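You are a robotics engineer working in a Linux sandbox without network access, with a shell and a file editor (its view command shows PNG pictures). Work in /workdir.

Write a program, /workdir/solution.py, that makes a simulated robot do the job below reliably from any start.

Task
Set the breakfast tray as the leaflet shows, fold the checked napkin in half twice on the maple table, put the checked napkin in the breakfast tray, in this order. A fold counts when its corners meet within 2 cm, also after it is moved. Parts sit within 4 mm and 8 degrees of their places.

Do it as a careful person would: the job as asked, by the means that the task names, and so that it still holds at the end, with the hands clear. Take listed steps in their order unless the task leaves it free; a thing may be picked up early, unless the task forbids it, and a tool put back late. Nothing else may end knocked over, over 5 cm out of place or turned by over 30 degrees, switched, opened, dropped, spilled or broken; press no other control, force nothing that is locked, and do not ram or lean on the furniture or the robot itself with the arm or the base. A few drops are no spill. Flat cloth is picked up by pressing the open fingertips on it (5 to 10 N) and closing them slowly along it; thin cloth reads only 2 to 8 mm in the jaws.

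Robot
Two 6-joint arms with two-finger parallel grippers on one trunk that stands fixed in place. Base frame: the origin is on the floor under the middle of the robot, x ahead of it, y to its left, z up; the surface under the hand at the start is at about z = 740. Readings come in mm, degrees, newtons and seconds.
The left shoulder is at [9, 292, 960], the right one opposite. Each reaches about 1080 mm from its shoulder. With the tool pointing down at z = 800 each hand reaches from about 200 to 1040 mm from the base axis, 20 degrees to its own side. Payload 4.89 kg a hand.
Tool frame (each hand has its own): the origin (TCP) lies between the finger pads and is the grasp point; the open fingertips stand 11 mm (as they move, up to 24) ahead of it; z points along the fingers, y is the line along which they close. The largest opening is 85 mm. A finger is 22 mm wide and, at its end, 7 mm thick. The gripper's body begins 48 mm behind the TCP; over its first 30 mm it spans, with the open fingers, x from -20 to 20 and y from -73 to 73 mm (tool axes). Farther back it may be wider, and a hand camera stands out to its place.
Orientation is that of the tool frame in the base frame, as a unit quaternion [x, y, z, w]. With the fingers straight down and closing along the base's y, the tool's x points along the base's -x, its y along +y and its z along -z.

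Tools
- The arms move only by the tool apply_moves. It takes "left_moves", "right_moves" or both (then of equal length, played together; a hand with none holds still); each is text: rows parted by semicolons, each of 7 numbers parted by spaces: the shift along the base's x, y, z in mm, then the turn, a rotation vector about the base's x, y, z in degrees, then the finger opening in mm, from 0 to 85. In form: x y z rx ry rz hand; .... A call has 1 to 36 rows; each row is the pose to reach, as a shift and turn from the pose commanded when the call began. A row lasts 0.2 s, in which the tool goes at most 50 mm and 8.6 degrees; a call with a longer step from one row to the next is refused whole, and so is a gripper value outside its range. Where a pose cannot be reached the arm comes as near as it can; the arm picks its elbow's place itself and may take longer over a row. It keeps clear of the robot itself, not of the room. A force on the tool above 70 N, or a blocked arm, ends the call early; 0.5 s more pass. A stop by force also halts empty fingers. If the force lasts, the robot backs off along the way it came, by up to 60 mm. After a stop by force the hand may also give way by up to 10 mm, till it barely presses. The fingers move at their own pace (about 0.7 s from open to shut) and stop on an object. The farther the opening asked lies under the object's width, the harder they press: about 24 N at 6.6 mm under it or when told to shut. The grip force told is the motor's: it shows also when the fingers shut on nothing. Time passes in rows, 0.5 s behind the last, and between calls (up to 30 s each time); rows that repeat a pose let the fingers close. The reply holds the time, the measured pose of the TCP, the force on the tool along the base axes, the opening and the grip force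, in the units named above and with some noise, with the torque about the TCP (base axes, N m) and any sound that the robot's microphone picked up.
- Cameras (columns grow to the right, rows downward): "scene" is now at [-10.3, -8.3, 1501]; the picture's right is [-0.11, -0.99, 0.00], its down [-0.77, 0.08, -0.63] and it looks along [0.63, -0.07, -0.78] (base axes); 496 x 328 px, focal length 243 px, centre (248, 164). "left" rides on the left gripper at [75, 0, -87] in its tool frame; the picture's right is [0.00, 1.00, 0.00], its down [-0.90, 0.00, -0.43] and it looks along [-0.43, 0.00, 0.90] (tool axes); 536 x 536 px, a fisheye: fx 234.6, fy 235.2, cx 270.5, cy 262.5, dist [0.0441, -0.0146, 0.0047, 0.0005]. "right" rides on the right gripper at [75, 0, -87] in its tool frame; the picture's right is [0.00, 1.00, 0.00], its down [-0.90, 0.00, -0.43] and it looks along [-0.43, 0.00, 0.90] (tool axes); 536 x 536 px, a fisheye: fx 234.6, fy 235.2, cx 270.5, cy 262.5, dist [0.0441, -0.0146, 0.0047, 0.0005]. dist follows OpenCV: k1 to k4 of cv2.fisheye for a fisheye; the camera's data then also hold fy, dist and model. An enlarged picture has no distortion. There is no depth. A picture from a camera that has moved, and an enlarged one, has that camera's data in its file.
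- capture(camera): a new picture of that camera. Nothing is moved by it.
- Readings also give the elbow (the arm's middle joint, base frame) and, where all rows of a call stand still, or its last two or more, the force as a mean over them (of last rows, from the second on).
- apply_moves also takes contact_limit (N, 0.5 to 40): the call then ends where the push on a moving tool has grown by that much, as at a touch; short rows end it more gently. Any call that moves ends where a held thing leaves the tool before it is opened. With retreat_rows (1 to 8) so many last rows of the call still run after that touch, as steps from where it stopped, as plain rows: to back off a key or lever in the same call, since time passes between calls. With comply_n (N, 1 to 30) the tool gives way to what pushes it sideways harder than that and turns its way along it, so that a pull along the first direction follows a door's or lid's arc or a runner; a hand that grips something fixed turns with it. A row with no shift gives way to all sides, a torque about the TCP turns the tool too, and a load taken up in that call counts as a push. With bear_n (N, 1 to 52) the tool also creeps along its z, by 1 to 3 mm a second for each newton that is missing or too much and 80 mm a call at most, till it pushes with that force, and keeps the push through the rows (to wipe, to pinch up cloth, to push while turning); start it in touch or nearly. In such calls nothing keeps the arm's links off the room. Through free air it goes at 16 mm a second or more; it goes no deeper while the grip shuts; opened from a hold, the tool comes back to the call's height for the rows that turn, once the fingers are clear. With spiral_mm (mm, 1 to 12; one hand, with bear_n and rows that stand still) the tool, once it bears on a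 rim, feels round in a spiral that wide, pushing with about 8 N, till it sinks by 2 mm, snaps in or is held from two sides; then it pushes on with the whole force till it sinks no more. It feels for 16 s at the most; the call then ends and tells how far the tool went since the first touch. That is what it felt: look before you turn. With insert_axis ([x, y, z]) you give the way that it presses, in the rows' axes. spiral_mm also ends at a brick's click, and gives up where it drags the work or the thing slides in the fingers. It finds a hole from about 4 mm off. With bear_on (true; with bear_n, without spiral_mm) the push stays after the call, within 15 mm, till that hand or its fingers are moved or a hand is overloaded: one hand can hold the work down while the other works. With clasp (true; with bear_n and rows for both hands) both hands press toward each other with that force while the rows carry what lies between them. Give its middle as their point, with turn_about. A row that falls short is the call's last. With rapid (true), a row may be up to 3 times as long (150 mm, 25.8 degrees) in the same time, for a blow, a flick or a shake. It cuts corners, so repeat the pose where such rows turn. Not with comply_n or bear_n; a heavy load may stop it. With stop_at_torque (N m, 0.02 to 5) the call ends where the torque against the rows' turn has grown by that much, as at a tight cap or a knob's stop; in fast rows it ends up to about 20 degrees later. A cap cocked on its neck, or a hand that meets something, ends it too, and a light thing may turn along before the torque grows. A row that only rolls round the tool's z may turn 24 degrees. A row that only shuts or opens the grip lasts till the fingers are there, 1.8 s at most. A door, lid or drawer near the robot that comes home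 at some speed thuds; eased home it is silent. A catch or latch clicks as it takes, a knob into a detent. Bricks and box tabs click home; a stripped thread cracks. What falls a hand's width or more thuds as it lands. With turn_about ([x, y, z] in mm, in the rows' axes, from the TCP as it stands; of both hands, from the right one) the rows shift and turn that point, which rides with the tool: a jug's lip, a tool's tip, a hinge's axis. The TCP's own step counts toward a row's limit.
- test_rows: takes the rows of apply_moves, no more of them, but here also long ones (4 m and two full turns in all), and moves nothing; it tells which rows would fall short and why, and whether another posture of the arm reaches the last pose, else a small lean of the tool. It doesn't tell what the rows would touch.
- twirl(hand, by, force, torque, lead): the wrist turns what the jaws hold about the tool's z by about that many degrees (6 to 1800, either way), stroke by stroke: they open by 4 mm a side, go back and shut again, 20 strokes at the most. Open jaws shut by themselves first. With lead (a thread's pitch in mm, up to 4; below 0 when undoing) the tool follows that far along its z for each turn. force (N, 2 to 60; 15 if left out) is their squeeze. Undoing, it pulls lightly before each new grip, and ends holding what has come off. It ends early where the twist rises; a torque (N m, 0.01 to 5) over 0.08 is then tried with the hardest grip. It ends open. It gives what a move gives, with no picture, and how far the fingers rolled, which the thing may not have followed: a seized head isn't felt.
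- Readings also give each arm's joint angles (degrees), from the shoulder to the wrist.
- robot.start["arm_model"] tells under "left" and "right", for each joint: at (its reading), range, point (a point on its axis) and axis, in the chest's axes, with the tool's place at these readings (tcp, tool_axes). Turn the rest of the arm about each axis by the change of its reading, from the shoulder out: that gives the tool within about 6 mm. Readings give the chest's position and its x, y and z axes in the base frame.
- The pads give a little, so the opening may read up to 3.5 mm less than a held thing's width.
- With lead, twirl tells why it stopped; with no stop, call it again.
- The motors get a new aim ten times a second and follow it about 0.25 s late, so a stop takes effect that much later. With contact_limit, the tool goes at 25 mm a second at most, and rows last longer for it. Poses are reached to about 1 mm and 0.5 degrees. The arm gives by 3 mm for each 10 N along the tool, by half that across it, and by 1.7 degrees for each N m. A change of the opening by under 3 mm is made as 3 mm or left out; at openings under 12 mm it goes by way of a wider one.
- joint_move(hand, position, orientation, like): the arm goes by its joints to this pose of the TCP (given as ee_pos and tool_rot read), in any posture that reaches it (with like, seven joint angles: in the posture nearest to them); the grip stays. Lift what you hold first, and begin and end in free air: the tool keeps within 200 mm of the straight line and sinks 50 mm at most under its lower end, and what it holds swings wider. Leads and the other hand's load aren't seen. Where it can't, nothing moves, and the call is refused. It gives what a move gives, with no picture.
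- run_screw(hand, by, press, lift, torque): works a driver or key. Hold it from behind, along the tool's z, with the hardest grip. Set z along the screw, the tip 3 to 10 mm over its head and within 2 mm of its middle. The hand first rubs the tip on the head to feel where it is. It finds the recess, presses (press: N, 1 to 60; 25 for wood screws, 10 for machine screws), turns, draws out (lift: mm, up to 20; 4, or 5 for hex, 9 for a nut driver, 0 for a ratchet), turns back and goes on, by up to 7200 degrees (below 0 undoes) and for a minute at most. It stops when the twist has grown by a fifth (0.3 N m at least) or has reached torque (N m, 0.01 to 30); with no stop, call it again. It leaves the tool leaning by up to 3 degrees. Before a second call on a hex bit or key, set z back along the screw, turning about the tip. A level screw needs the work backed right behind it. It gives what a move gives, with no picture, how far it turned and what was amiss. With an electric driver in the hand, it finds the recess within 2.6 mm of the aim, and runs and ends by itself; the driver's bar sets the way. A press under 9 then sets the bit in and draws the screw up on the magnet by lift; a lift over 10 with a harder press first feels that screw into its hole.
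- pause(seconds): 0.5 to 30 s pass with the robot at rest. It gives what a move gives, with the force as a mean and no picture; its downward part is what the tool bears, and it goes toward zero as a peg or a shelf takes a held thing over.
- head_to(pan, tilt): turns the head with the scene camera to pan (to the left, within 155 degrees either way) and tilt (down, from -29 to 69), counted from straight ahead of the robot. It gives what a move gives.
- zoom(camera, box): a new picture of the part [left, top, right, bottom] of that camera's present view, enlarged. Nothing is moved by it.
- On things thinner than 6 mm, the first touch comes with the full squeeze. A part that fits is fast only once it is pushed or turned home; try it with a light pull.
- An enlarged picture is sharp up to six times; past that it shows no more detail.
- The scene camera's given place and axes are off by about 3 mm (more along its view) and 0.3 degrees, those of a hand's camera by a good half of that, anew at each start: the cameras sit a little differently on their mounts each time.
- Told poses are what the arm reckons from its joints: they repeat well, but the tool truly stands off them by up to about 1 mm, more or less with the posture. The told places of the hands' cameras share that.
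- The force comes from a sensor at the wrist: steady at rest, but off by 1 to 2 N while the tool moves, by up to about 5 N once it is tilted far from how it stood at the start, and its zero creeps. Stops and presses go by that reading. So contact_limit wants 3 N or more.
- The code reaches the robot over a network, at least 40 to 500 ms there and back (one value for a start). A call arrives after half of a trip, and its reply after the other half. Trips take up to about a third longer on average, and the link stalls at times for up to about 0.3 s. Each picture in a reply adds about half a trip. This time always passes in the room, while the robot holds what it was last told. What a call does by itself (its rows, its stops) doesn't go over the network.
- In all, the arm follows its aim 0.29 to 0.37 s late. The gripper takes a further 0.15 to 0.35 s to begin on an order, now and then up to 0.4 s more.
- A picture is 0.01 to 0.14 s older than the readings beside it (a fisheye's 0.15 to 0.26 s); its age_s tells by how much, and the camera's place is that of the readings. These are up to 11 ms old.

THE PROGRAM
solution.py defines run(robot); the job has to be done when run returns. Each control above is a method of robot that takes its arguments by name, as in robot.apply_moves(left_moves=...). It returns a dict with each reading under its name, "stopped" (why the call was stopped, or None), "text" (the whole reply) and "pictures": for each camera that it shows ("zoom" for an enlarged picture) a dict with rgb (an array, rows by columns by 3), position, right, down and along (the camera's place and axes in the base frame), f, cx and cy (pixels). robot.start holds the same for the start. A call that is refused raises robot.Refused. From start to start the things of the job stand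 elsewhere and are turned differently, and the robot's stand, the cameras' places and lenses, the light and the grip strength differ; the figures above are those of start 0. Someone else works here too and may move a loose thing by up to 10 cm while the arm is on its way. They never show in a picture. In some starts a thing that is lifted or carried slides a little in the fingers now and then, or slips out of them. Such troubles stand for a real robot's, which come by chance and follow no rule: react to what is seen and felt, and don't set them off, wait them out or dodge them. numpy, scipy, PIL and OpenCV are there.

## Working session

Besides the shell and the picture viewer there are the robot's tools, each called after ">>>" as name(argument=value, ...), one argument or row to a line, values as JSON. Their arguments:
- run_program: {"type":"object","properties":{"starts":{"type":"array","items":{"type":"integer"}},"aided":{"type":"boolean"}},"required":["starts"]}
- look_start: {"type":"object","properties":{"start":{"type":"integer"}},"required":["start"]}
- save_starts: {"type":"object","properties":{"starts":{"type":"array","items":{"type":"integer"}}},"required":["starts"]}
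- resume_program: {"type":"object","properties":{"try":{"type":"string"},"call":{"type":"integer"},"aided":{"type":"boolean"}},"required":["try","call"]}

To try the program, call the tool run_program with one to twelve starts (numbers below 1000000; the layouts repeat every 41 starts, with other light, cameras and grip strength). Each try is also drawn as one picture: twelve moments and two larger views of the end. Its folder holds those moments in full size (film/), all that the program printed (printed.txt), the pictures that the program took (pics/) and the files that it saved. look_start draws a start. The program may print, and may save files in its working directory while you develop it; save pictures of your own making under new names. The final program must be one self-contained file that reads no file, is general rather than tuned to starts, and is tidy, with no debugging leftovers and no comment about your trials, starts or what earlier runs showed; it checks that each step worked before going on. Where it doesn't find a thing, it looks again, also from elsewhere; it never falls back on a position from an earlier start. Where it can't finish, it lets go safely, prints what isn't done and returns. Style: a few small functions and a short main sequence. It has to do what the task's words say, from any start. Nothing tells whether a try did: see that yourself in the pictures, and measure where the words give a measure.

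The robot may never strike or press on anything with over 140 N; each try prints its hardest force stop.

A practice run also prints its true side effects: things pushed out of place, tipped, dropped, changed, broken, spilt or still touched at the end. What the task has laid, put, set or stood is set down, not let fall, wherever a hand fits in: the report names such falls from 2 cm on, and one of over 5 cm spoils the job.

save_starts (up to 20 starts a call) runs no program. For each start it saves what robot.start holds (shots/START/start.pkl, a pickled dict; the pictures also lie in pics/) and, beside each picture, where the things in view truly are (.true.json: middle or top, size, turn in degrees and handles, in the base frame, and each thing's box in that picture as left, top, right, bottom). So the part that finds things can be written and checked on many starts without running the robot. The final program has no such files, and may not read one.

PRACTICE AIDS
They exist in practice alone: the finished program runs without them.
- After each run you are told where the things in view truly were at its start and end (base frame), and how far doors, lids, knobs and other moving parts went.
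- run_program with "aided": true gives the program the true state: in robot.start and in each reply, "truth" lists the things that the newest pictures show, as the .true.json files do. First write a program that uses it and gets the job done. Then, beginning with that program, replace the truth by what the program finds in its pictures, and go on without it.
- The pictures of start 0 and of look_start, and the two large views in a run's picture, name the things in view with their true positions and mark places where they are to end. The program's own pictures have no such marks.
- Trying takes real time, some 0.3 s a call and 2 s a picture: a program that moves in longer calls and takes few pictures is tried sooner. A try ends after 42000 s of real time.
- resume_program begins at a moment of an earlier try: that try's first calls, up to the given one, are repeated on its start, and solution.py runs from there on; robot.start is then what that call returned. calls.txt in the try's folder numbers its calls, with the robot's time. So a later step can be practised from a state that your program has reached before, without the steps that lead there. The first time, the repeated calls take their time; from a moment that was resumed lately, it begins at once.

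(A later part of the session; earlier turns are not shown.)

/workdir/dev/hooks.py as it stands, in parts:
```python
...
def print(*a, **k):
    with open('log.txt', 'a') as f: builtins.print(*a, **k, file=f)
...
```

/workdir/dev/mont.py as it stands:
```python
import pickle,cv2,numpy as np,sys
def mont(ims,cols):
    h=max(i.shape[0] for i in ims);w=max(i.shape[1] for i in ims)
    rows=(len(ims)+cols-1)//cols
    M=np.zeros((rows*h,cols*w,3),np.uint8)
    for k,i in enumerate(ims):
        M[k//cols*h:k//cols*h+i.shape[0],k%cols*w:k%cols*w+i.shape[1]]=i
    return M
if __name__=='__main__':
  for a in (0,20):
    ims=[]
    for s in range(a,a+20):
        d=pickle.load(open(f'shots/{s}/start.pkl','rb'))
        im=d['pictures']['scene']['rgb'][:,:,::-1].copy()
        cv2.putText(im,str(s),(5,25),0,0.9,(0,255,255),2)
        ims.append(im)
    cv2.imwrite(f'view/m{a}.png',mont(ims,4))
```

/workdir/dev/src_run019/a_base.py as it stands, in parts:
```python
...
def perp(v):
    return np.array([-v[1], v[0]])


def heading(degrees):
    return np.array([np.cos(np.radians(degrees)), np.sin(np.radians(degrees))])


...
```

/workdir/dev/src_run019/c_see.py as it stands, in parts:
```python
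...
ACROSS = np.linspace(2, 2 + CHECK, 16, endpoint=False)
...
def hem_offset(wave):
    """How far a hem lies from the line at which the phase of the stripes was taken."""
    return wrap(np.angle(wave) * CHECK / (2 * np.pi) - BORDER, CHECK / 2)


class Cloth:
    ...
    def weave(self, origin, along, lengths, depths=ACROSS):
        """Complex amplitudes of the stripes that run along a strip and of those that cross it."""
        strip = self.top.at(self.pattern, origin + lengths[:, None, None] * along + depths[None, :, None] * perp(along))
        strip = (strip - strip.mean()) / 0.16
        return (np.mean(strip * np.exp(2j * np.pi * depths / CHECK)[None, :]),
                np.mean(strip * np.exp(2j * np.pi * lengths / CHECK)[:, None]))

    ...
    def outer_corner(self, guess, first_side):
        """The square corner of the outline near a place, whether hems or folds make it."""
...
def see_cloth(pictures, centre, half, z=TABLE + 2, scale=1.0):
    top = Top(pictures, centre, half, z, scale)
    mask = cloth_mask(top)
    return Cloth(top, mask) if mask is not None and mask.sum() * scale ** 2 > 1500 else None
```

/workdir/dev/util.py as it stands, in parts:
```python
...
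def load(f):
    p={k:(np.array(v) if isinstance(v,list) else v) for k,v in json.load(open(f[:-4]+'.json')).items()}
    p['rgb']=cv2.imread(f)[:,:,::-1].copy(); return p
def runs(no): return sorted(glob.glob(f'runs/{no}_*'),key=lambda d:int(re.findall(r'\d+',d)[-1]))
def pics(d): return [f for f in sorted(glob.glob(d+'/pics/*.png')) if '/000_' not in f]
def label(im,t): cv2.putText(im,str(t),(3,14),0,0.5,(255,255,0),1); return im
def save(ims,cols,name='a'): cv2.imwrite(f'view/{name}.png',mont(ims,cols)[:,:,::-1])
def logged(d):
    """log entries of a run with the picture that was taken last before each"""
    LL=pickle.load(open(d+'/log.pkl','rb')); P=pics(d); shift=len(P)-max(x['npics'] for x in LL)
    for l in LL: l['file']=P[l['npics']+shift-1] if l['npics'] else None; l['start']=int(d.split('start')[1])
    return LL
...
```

View /workdir/start0/pics/000_scene.png

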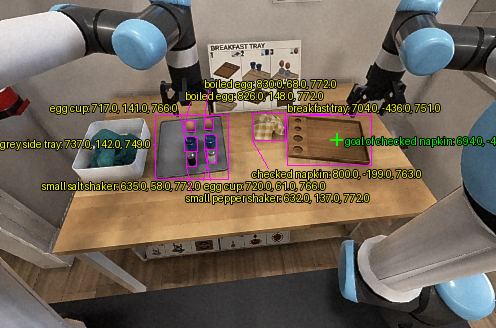

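```bash
cd /workdir; cat runs/018_start21/log.txt | cut -c1-330; echo; cat runs/019_start21/log.txt | cut -c1-330; echo; grep -n "def push_to_edge" -A50 dev/src_run019/d_act.py; python - <<'E'
import json,glob,numpy as np
for n in range(0,40):
    T=json.load(open(f'shots/{n}/pics/000_scene.true.json'))['things']
    g=lambda name:[t for t in T if t['name']==name]
    tb=[t for t in g('maple table') if 'top' in t][0]['top']; N=g('checked napkin'); S=g('grey side tray'); B=g('breakfast tray')
    print(n,'edge',tb[0]-400,'ty',tb[1],'nap',N and np.round(N[0]['centre']),'side',S and np.round(S[0]['centre'][:2]),'tray',B and np.round(B[0]['centre'][:2]),B and round(B[0]['yaw'])) if n%3==0 else 0
print(sorted({t['name'] for n in range(40) for t in json.load(open(f'shots/{n}/pics/000_scene.true.json'))['things']}))
E
```

```text
check v0 call 8 t 90 real 1095 open 0.47 top 19 [2, 290, 6, 287, 291, 286] box [292, 140] stray 5 [[-2, -145, 1], [0, -144, 1], [2, 146, 1], [0, 142, 5]] span 107 turn 89 pinch [4.4, 2.4]
 pinched t 102 w [4.4, 2.4] gaps [9, 264, 9, 252, 259, 257] [[-8, -126, 1], [-1, -132, 1], [5, 132, 1], [4, 126, 6]] at [359. -52.]
 lifted t 104 w [2.0, 2.4] gaps [9, 5, 44, 43, 4, 45] [[-5, -10, 18], [1, -11, 11], [-3, -10, 14], [6, 31, 27]] at [360. -44.]
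 hanging t 108 w [2.0, 2.4] gaps [22, 11, 29, 28, 12, 30] [[-4, 10, 45], [-8, -6, 30], [-8, 0, 39], [20, -4, 41]] at [ 304. -114.]
 down t 112 w [2.0, 2.4] gaps [23, 18, 8, 11, 7, 24] [[2, 8, 2], [-14, -9, 2], [2, 1, 3], [10, -1, 1]] at [ 342. -112.]
check v1 call 28 t 121 real 1470 open 0.28 top 16 [30, 14, 9, 12, 16, 20] box [152, 155] stray 8 [[9, 11, 1], [-12, -10, 2], [-2, 0, 4], [6, -1, 1]]
check v2 call 38 t 131 real 1559 open 0.27 top 17 [29, 13, 10, 13, 16, 20] box [153, 148] stray 7 [[7, 11, -7], [-10, -10, -17], [-3, 0, -12], [7, -1, -11]] tip [ 298. -103.] edge 321.0 322.0 [short: right : row 4 (row 4: the arm would meet the robot's body; short by 7.0 mm and 0.0 degree ] edge -401 lifted 2.0 [36, 16, 14, 22, 
check v3 call 56 t 160 real 1874 open 0.27 top 22 [31, 15, 7, 13, 17, 19] box [150, 156] stray 8 [[10, 11, 14], [-11, -12, 18], [-2, 0, 19], [3, 0, 14]]


check v0 call 8 t 90 real 16 open 0.47 top 19 [2, 290, 6, 287, 291, 286] box [292, 140] stray 5 [[-2, -145, 1], [0, -144, 1], [2, 146, 1], [0, 142, 5]] span 107 turn 89 pinch [3.7, 3.1]
 pinched t 102 w [3.7, 3.1] gaps [22, 233, 13, 205, 217, 221] [[-11, -101, 1], [3, -118, 1], [4, 115, 1], [4, 103, 6]] at [356. -53.]
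 lifted t 104 w [3.7, 3.1] gaps [18, 5, 39, 30, 14, 40] [[-6, -5, 42], [4, -9, 27], [0, -10, 30], [0, 24, 49]] at [358. -47.]
 hanging t 109 w [3.7, 3.1] gaps [25, 5, 23, 21, 20, 26] [[-2, 10, 69], [-6, -5, 50], [-6, -2, 54], [14, -4, 66]] at [ 308. -107.]
 down t 113 w [3.7, 3.7] gaps [21, 7, 74, 77, 15, 76] [[-5, 22, 1], [-20, 7, 3], [-14, 10, 3], [40, -40, 2]] at [ 373. -118.]
check v1 call 28 t 121 real 403 open 0.26 top 33 [20, 15, 73, 66, 10, 68] box [149, 149] stray 4 [[-6, 15, 2], [-19, 0, 3], [-16, 15, 4], [41, -31, 2]]

287:def push_to_edge(rig, lane, corners):
288-    """Slide the folded napkin till its open corner, the near right one at first, is the near left one and juts out.
289-
290-    Tells where that corner is, and where along x the edge runs.
291-    """
292-    goal, turn = np.array([lane[0] + 73 - JUT, -230.0]), 90
293-    for _ in range(3):
294-        centre = np.mean([corner.tip for corner in corners], 0)
295-        skew = wrap(bearing(corners[0].first), 90)
296-        slide(rig, centre, skew + turn, [(np.array([min(centre[0], lane[0] + 85), centre[1]]), 0), (goal, 0)])
297-        cloth = look_down(rig, goal, 135)
298-        corners, turn = neat(cloth, SIDE / 2, SIDE / 2, 14), 0
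299-        if not corners:
300-            break
301-        tip, edge = max((corner.tip for corner in corners), key=lambda xy: xy @ (-1, 1)), see_edge(cloth.top, lane[0])
302-        if abs(edge - tip[0] - JUT) < 6:
303-            return tip, edge
304-        goal[0] += edge - tip[0] - JUT
305-    return None
306-
307-
308-def under(xy, height, lean, opening):
309-    """The way point of the leaning right hand that has its lower fingertip at a place."""
310-    way = pose(xy, TABLE + height, SCOOP + 90, 0, -lean, opening)
311-    way[:3] -= attitude(way).apply([0, opening / 2, finger_length(opening)])
312-    return way
313-
314-
315-def take_corner(rig, tip, edge):
316-    """Grip all layers of the jutting corner by their faces and lift the napkin."""
317-    ahead = heading(SCOOP)
318-    spot = tip + ahead * (edge - 14 - tip[0]) / ahead[0]
319-    for lean in (55, 50, 45, 40):
320-        steps = [under(spot, 110, 0, 75)] + [under(spot - back * ahead, z, lean, 75)
321-                                             for back, z in ((20, 50), (42, 10), (42, -30), (14, -36))]
322-        if rig.reaches(right=steps):
323-            break
324-    rig.travel(right=steps[:2])
325-    rig.move(step=25, right=steps[2:])
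326-    for _ in range(3):
327-        rise = [under(spot, z, lean, opening) for z, opening in zip(np.linspace(-36, 6, 7), np.linspace(75, 33, 7))]
328-        if not rig.move(contact_limit=4, right=rise):
329-            break
330-        spot = spot - (5, 0)
331-    rig.move(right=[under(spot, 6, lean, opening) for opening in (22, 11, 0)])
332-    rig.insist(step=25, right=[under(spot + 25 * ahead, 70, 0.7 * lean, 0),
333-                               fingers_at(spot + 110 * ahead, 200, SCOOP + 90), pose(z=TOUCH + HANG)])
334-    return 'right' in holding(rig)
335-
336-
337-def lay_in_tray(rig, tray):
0 edge 322.0 ty -90.0 nap [ 800. -199.  763.] side [737. 142.] tray [ 704. -436.] -14
3 edge 322.0 ty -40.0 nap [ 672. -176.  761.] side [734. 207.] tray [ 852. -486.] -94
6 edge 322.0 ty 10.0 nap [ 700. -134.  762.] side [754. 235.] tray [ 862. -451.] 80
9 edge 322.0 ty -90.0 nap [ 753. -158.  761.] side [738. 161.] tray [ 733. -459.] -94
12 edge 322.0 ty -140.0 nap [ 739. -268.  764.] side [729.  97.] tray [ 727. -546.] -22
15 edge 372.0 ty -190.0 nap [ 830. -308.  762.] side [788.  40.] tray [ 759. -534.] -34
18 edge 322.0 ty -90.0 nap [ 731. -172.  758.] side [730. 129.] tray [ 680. -494.] -30
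21 edge 322.0 ty -90.0 nap [ 774. -222.  764.] side [757. 130.] tray [ 691. -414.] -95
24 edge 322.0 ty -90.0 nap [ 781. -229.  765.] side [730. 166.] tray [ 690. -399.] -98
27 edge 322.0 ty -90.0 nap [ 757. -183.  761.] side [733. 150.] tray [ 690. -444.] -55
30 edge 372.0 ty -90.0 nap [ 828. -183.  760.] side [798. 152.] tray [ 742. -442.] -176
33 edge 322.0 ty -140.0 nap [ 715. -218.  761.] side [751.  90.] tray [ 713. -462.] -97
36 edge 372.0 ty -90.0 nap [ 810. -148.  761.] side [783. 132.] tray [ 772. -433.] 167
39 edge 322.0 ty -90.0 nap [ 808. -212.  763.] side [754. 132.] tray [ 707. -451.] -74
['boiled egg', 'breakfast tray', 'checked napkin', 'egg cup', 'fire extinguisher', 'grey side tray', 'maple table', 'small pepper shaker', 'small salt shaker', 'small white wash tub', 'teal t-shirt']
```

```bash
cd /workdir; grep -n "def fold_over" -A16 dev/src_run019/d_act.py;  grep -n "def unpinch" -A8 dev/src_run019/d_act.py; grep -n "def draw_on" -A16 dev/src_run019/d_act.py; python - <<'E'
import sys; sys.path.insert(0,'dev')
from util import *
np.set_printoptions(suppress=True,linewidth=200)
for no in ('010','017'):
  for d in runs(no):
    L=pickle.load(open(d+'/log.pkl','rb')); txt=open(d+'/log.txt').read()
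    for i,l in enumerate(L):
        if l['tag']!='half': continue
        C=np.array(l['N']['own_corners']); top=np.argsort(-C[:,2])[:2]; bot=np.argsort(C[:,2])[:2]
        if np.linalg.norm(C[top[0]]-C[top[1]])<250 or np.linalg.norm(C[bot[0]]-C[bot[1]])<250: continue
        nxt=[m for m in L[i+1:] if m['tag'] in('check','fold1','look')]
        if not nxt: continue
        D=np.array(nxt[0]['N']['own_corners']); top=top[np.argsort(-C[top,1])]; bot=bot[np.argsort(-C[bot,1])]
        if np.abs(D[top]-D[bot]).max()>45: continue
        print(no,d.split('start')[1],txt[:9] if no=='010' else '',nxt[0]['tag'],'top-bot L',(D[top[0]]-D[bot[0]]).round(),'R',(D[top[1]]-D[bot[1]]).round(),'bot moved',(D[bot]-C[bot]).round().ravel(),'z',(D[bot,2]-740).round())
E
```

```text
234:def fold_over(rig, corners, span, slide):
235-    """Bring the held corners down on the lying ones and open the pinches, the outer fingertips by `slide`."""
236-    middle, turn = np.mean(corners, 0), bearing(corners[0] - corners[1]) - 90
237-    inset = REACH - GAPE / 2 + slide
238-    rig.insist(step=20, **together([abreast(middle + x * heading(turn), span, z, turn)
239-                                    for x, z in ((120, 95), (60, 55), (inset, 25), (inset, 10))]))
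240-    unpinch(rig, HANDS, (GAPE / 2 - slide) * heading(turn))
241-
242-
243-def swing(rig, lane, hold, stance, length, layers):
244-    """Lift the napkin by a hold and lay it out; if it hangs true from a border of that length, fold it in half.
245-
246-    Of two layers the lower would not follow a fingertip that slides outward, so there that one stands still.
247-    """
248-    turn, steps = stance
249-    rig.travel(**together(steps[:-1]))
250-    if not grasp(rig, steps[-1], 10, ['right'] if layers == 2 else []):
140:def unpinch(rig, hands, shift=(0.0, 0.0)):
141-    """Undo a pinch: the fingertips press lightly and draw the ridge flat as they open."""
142-    rig.move(contact_limit=3, **{hand: pose(z=TOUCH - 8) for hand in hands})
143-    stroke(rig, hands, 0, GAPE, PRESS, shift)
144-    rig.move(step=30, **{hand: pose(z=TOUCH + 70) for hand in hands})
145-
146-
147-def holding(rig):
148-    return [hand for hand in HANDS if rig.grip[hand] < 1 and rig.width(hand) > 0.8]
211:def draw_on(rig, lane, span, depth):
212-    """Draw the lower half of the hanging napkin onto the table over the front edge, which smooths it."""
213-    rig.insist(**together([abreast(lane + (-10, 0), span, HANG), abreast(lane + (-10, 0), span, 185)]))
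214-    rig.insist(step=28, **together([abreast(lane + (x, 0), span, z) for x, z in ((140, 185), (depth, 105))]))
215-
216-
217-def lay_down(rig, lane, span):
218-    """Leave the held border on the napkin, well behind the one that lies in front."""
219-    rig.insist(step=30, **together([abreast(lane + (x, 0), span, z) for x, z in ((230, 100), (205, 50), (168, 14))]))
220-    rig.move(**{hand: pose(grip=GAPE) for hand in HANDS})
221-    rig.move(step=30, **{hand: pose(z=TOUCH + 90) for hand in HANDS})
222-
223-
224-def trailing_corners(rig, lane, span):
225-    """The two corners that lie on the table while the opposite border is held, the left one first."""
226-    corners = []
227-    for hand, side, first_side in (('left', 1, heading(-90)), ('right', -1, heading(0))):Traceback (most recent call last):
  File "<stdin>", line 6, in <module>
FileNotFoundError: [Errno 2] No such file or directory: 'runs/010_start4/log.pkl'
```

```bash
cd /workdir; cat > dev/t_gap1.py <<'E'
import sys; sys.path.insert(0,'dev')
from util import *
np.set_printoptions(suppress=True,linewidth=200)
for no in sys.argv[1:]:
  for d in runs(no):
    if not os.path.exists(d+'/log.pkl'): continue
    L=pickle.load(open(d+'/log.pkl','rb')); txt=open(d+'/log.txt').read()
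    for i,l in enumerate(L):
        if l['tag']!='half': continue
        C=np.array(l['N']['own_corners']); top=np.argsort(-C[:,2])[:2]; bot=np.argsort(C[:,2])[:2]
        if np.linalg.norm(C[top[0]]-C[top[1]])<250 or np.linalg.norm(C[bot[0]]-C[bot[1]])<250: continue
        nxt=[m for m in L[i+1:] if m['tag'] in('check','fold1','look')]
        if not nxt: continue
        D=np.array(nxt[0]['N']['own_corners']); top=top[np.argsort(-C[top,1])]; bot=bot[np.argsort(-C[bot,1])]
        if np.abs(D[top]-D[bot]).max()>45: continue
        print(no,d.split('start')[1],txt[:9] if no=='010' else '',nxt[0]['tag'],'top-bot L',(D[top[0]]-D[bot[0]]).round(),'R',(D[top[1]]-D[bot[1]]).round(),'bot moved',(D[bot]-C[bot]).round().ravel(),'z',(D[bot,2]-740).round(),'len',np.linalg.norm(D[top[0]]-D[top[1]]).round(),np.linalg.norm(D[bot[0]]-D[bot[1]]).round(), 'w',list(l['w'].values()))
E
python dev/t_gap1.py 010 017
```

```text
010 5 variant 0 fold1 top-bot L [-1.  2.  1.] R [2. 1. 1.] bot moved [-1.  2.  0. -3. -1.  0.] z [1. 1.] len 292.0 291.0 w [1.9, 1.9]
010 7 variant 0 fold1 top-bot L [5. 2. 1.] R [2. 2. 1.] bot moved [ 2.  3.  0. -5.  0. -3.] z [1. 3.] len 294.0 294.0 w [2.1, 2.1]
010 10 variant 1 fold1 top-bot L [ 9. -1.  1.] R [12. -7.  0.] bot moved [-10.   1.  -1. -10.   2.   0.] z [1. 1.] len 294.0 288.0 w [2.0, 2.0]
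010 14 variant 0 fold1 top-bot L [9. 2. 1.] R [1. 2. 3.] bot moved [-7.  3.  0.  4. -2. -1.] z [1. 1.] len 293.0 293.0 w [2.1, 2.1]
010 15 variant 1 fold1 top-bot L [12. -4.  1.] R [10. -3. -1.] bot moved [-13.   4. -11.  -6.   0.   1.] z [2. 2.] len 287.0 288.0 w [2.0, 2.0]
010 15 variant 1 fold1 top-bot L [12. -4.  1.] R [10. -3. -1.] bot moved [-15.   2. -11.  -7.  -1.   0.] z [2. 2.] len 287.0 288.0 w [2.0, 2.0]
010 21 variant 0 fold1 top-bot L [ 17. -27.  -1.] R [-5. 12. -4.] bot moved [12.  5.  1.  2. -6.  3.] z [ 3. 12.] len 254.0 293.0 w [2.0, 2.4]
010 31 variant 1 fold1 top-bot L [16. -2.  1.] R [ 8. -1.  0.] bot moved [-16.  -2.   0.  -9.   0.   0.] z [1. 1.] len 291.0 292.0 w [2.0, 2.0]
017 0  check top-bot L [-5. -2.  1.] R [ 9. -2.  1.] bot moved [ 0.  3.  0. -9.  1.  0.] z [1. 1.] len 290.0 290.0 w [2.0, 2.0]
017 0  check top-bot L [-13.  -9.   0.] R [-10.  -2.   8.] bot moved [  0.  -1.   0. -10.  -5.   0.] z [1. 1.] len 286.0 292.0 w [2.0, 8.4]
017 0  check top-bot L [-19.  -2.  -1.] R [3. 9. 1.] bot moved [ 21.  -4.   1. -10.  -7.   0.] z [2. 1.] len 285.0 296.0 w [2.0, 2.0]
017 1  check top-bot L [ 10. -23.  -4.] R [-26. -28.  -6.] bot moved [  8.   7.  -2.  -4.   3. -11.] z [6. 8.] len 273.0 269.0 w [2.1, 2.1]
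017 2  check top-bot L [3. 6. 0.] R [-4.  7.  0.] bot moved [-3.  2.  0. -1. -2.  1.] z [1. 2.] len 287.0 288.0 w [2.0, 2.0]
017 3  check top-bot L [1. 3. 4.] R [-1. -1.  1.] bot moved [-4.  1.  0.  1. -1.  0.] z [1. 1.] len 287.0 283.0 w [1.9, 1.9]
017 9  check top-bot L [2. 2. 2.] R [-2. -1.  2.] bot moved [  3.   0.   0. -13.  -9. -15.] z [1. 5.] len 292.0 289.0 w [2.0, 2.0]
017 9  check top-bot L [9. 3. 0.] R [ 2. -1.  2.] bot moved [ 1.  3.  0. -6. -2. -7.] z [1. 1.] len 289.0 285.0 w [2.0, 2.0]
017 12  check top-bot L [11.  2.  1.] R [ 9. -2.  2.] bot moved [-6. -2.  0. -7.  0.  0.] z [1. 1.] len 292.0 288.0 w [1.9, 1.9]
017 21  check top-bot L [-2. -4.  4.] R [-2. -1.  0.] bot moved [ 3.  1.  0. -5.  0.  0.] z [1. 1.] len 287.0 290.0 w [2.4, 2.0]
017 24  check top-bot L [-6. -3.  2.] R [ 7. -1.  2.] bot moved [ 0.  2. -3.  0. -3.  0.] z [4. 1.] len 292.0 294.0 w [1.9, 1.9]
017 28  check top-bot L [11.  5. -3.] R [ 3. -6.  0.] bot moved [-11.  -5.  -2.   3.  -3. -13.] z [4. 1.] len 292.0 283.0 w [1.9, 1.6]
017 33  check top-bot L [ 7. -4.  1.] R [28.  1.  1.] bot moved [-3.  1.  0.  1. -1.  0.] z [1. 1.] len 289.0 293.0 w [2.0, 2.0]
```

```bash
cd /workdir; cat > dev/t_low.py <<'E'
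import sys; sys.path.insert(0,'dev')
from util import *
for f in ('a_base','b_tray','c_see'): exec(open(f'src/{f}.py').read())
np.set_printoptions(suppress=True,linewidth=200); ims=[]
for no in sys.argv[1:]:
  for d in runs(no):
    if not os.path.exists(d+'/log.pkl'): continue
    L=logged(d); txt=open(d+'/log.txt').read(); P=pics(d)
    if 'variant 1' in txt: continue
    for i,l in enumerate(L):
        if l['tag']!='half': continue
        C=np.array(l['N']['own_corners']); top=np.argsort(-C[:,2])[:2]; bot=np.argsort(C[:,2])[:2]
        if np.linalg.norm(C[top[0]]-C[top[1]])<250 or np.linalg.norm(C[bot[0]]-C[bot[1]])<250: continue
        nxt=[m for m in L[i+1:] if m['tag'] in('check','fold1','look')]
        if not nxt: continue
        D=np.array(nxt[0]['N']['own_corners']); top=top[np.argsort(-C[top,1])]; bot=bot[np.argsort(-C[bot,1])]
        if np.abs(D[top]-D[bot]).max()>45: continue
        k=P.index(l['file']); out=f"{no} {d.split('start')[1]:>2}"
        for j,(f,first) in enumerate(zip(P[k-1:k+1],(heading(-90),heading(0)))):
            g=C[bot[j],:2]; c=see_cloth([load(f)],g+(15,0),90); o=c and c.outer_corner(g,first)
            if not o: out+=' none'; continue
            ahead=o.second if j==0 else o.first; side=o.first if j==0 else o.second
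            org=o.tip+side*(4 if j==0 else 44); along=-perp(ahead)
            ph=[]
            for d0 in (2,20,40):
                w=c.weave(org,along,np.arange(0,40,2.),ACROSS-2+d0)[0]; ph.append((round(float(hem_offset(w))),round(abs(w),1)))
            out+=f" | seen-true {(o.tip-g).round()} lowfinal-seen {D[bot[j],0]-o.tip[0]:4.0f} top-seen {D[top[j],0]-o.tip[0]:4.0f} {[p[0] for p in ph]}"
            im=c.top.rgb.astype(np.uint8).copy()
            for q,col in ((g,(255,0,0)),(D[bot[j]],(0,0,255)),(D[top[j]],(0,200,0))): cv2.circle(im,tuple(int(v) for v in (q[:2]-c.top.origin)[::-1]),2,col,-1)
            ims.append(label(im[::-1,::-1].copy(),out[:6]))
        print(out)
save(ims,8)
E
python dev/t_low.py 010 017
```

```text
010  5 | seen-true [-2. -0.] lowfinal-seen    1 top-seen   -0 [-1, -1, 0] | seen-true [-0.  0.] lowfinal-seen   -3 top-seen   -1 [0, 0, 1]
010  7 | seen-true [4. 2.] lowfinal-seen   -2 top-seen    3 [-1, -2, -1] | seen-true [-0.  3.] lowfinal-seen   -5 top-seen   -3 [1, -1, 0]
010 14 | seen-true [ 2. -0.] lowfinal-seen   -9 top-seen    0 [-1, -3, -4] | seen-true [ 3. -0.] lowfinal-seen    1 top-seen    2 [-1, -3, -4]
010 21 | seen-true [1. 2.] lowfinal-seen   11 top-seen   28 [-1, -1, 0] | seen-true [-14. -10.] lowfinal-seen   16 top-seen   11 [0, 0, 1]
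017  0 | seen-true [-3.  2.] lowfinal-seen    3 top-seen   -2 [0, -2, -3] | seen-true [-1.  0.] lowfinal-seen   -8 top-seen    1 [-1, -1, 1]
017  0 | seen-true [ 2. -1.] lowfinal-seen   -2 top-seen  -15 [-1, -1, -1] | seen-true [-4.  0.] lowfinal-seen   -6 top-seen  -16 [-1, 0, 1]
017  0 | seen-true [1. 1.] lowfinal-seen   20 top-seen    1 [-1, -1, -1] | seen-true [-6.  2.] lowfinal-seen   -4 top-seen   -1 [-2, -1, 0]
017  1 | seen-true [ 3. -0.] lowfinal-seen    5 top-seen   15 [-4, -4, -3] | seen-true [-31. -29.] lowfinal-seen   27 top-seen    1 [-8, -7, -7]
017  2 | seen-true [0. 4.] lowfinal-seen   -3 top-seen   -0 [-4, -5, -5] | seen-true [-4.  5.] lowfinal-seen    3 top-seen   -1 [-1, 1, 0]
017  3 | seen-true [-3.  5.] lowfinal-seen   -1 top-seen    0 [0, -1, -1] | seen-true [ 1. -1.] lowfinal-seen   -0 top-seen   -1 [-2, -2, -1]
017  9 | seen-true [ 1. -2.] lowfinal-seen    2 top-seen    4 [-2, -2, -1] | seen-true [-16.  -5.] lowfinal-seen    3 top-seen    1 [3, 1, 2]
017  9 | seen-true [2. 3.] lowfinal-seen   -1 top-seen    8 [-2, -4, -3] | seen-true [-1. -5.] lowfinal-seen   -5 top-seen   -3 [-1, -2, -2]
017 12 | seen-true [7. 2.] lowfinal-seen  -13 top-seen   -2 [-2, -4, -4] | seen-true [1. 3.] lowfinal-seen   -8 top-seen    1 [-2, -3, -3]
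017 21 | seen-true [2. 0.] lowfinal-seen    1 top-seen   -1 [-3, -1, 0] | seen-true [-3.  0.] lowfinal-seen   -2 top-seen   -4 [0, 0, 1]
017 24 | seen-true [-4.  0.] lowfinal-seen    4 top-seen   -2 [-2, -1, -1] | seen-true [ 2. -0.] lowfinal-seen   -2 top-seen    5 [-2, -2, -3]
017 28 | seen-true [2. 0.] lowfinal-seen  -13 top-seen   -2 [-7, -4, -2] | seen-true [-8. -4.] lowfinal-seen   11 top-seen   14 [1, 0, -2]
017 33 | seen-true [ 3. -1.] lowfinal-seen   -6 top-seen    1 [-2, -2, -1] | seen-true [-0.  1.] lowfinal-seen    1 top-seen   29 [-2, -2, -3]
```

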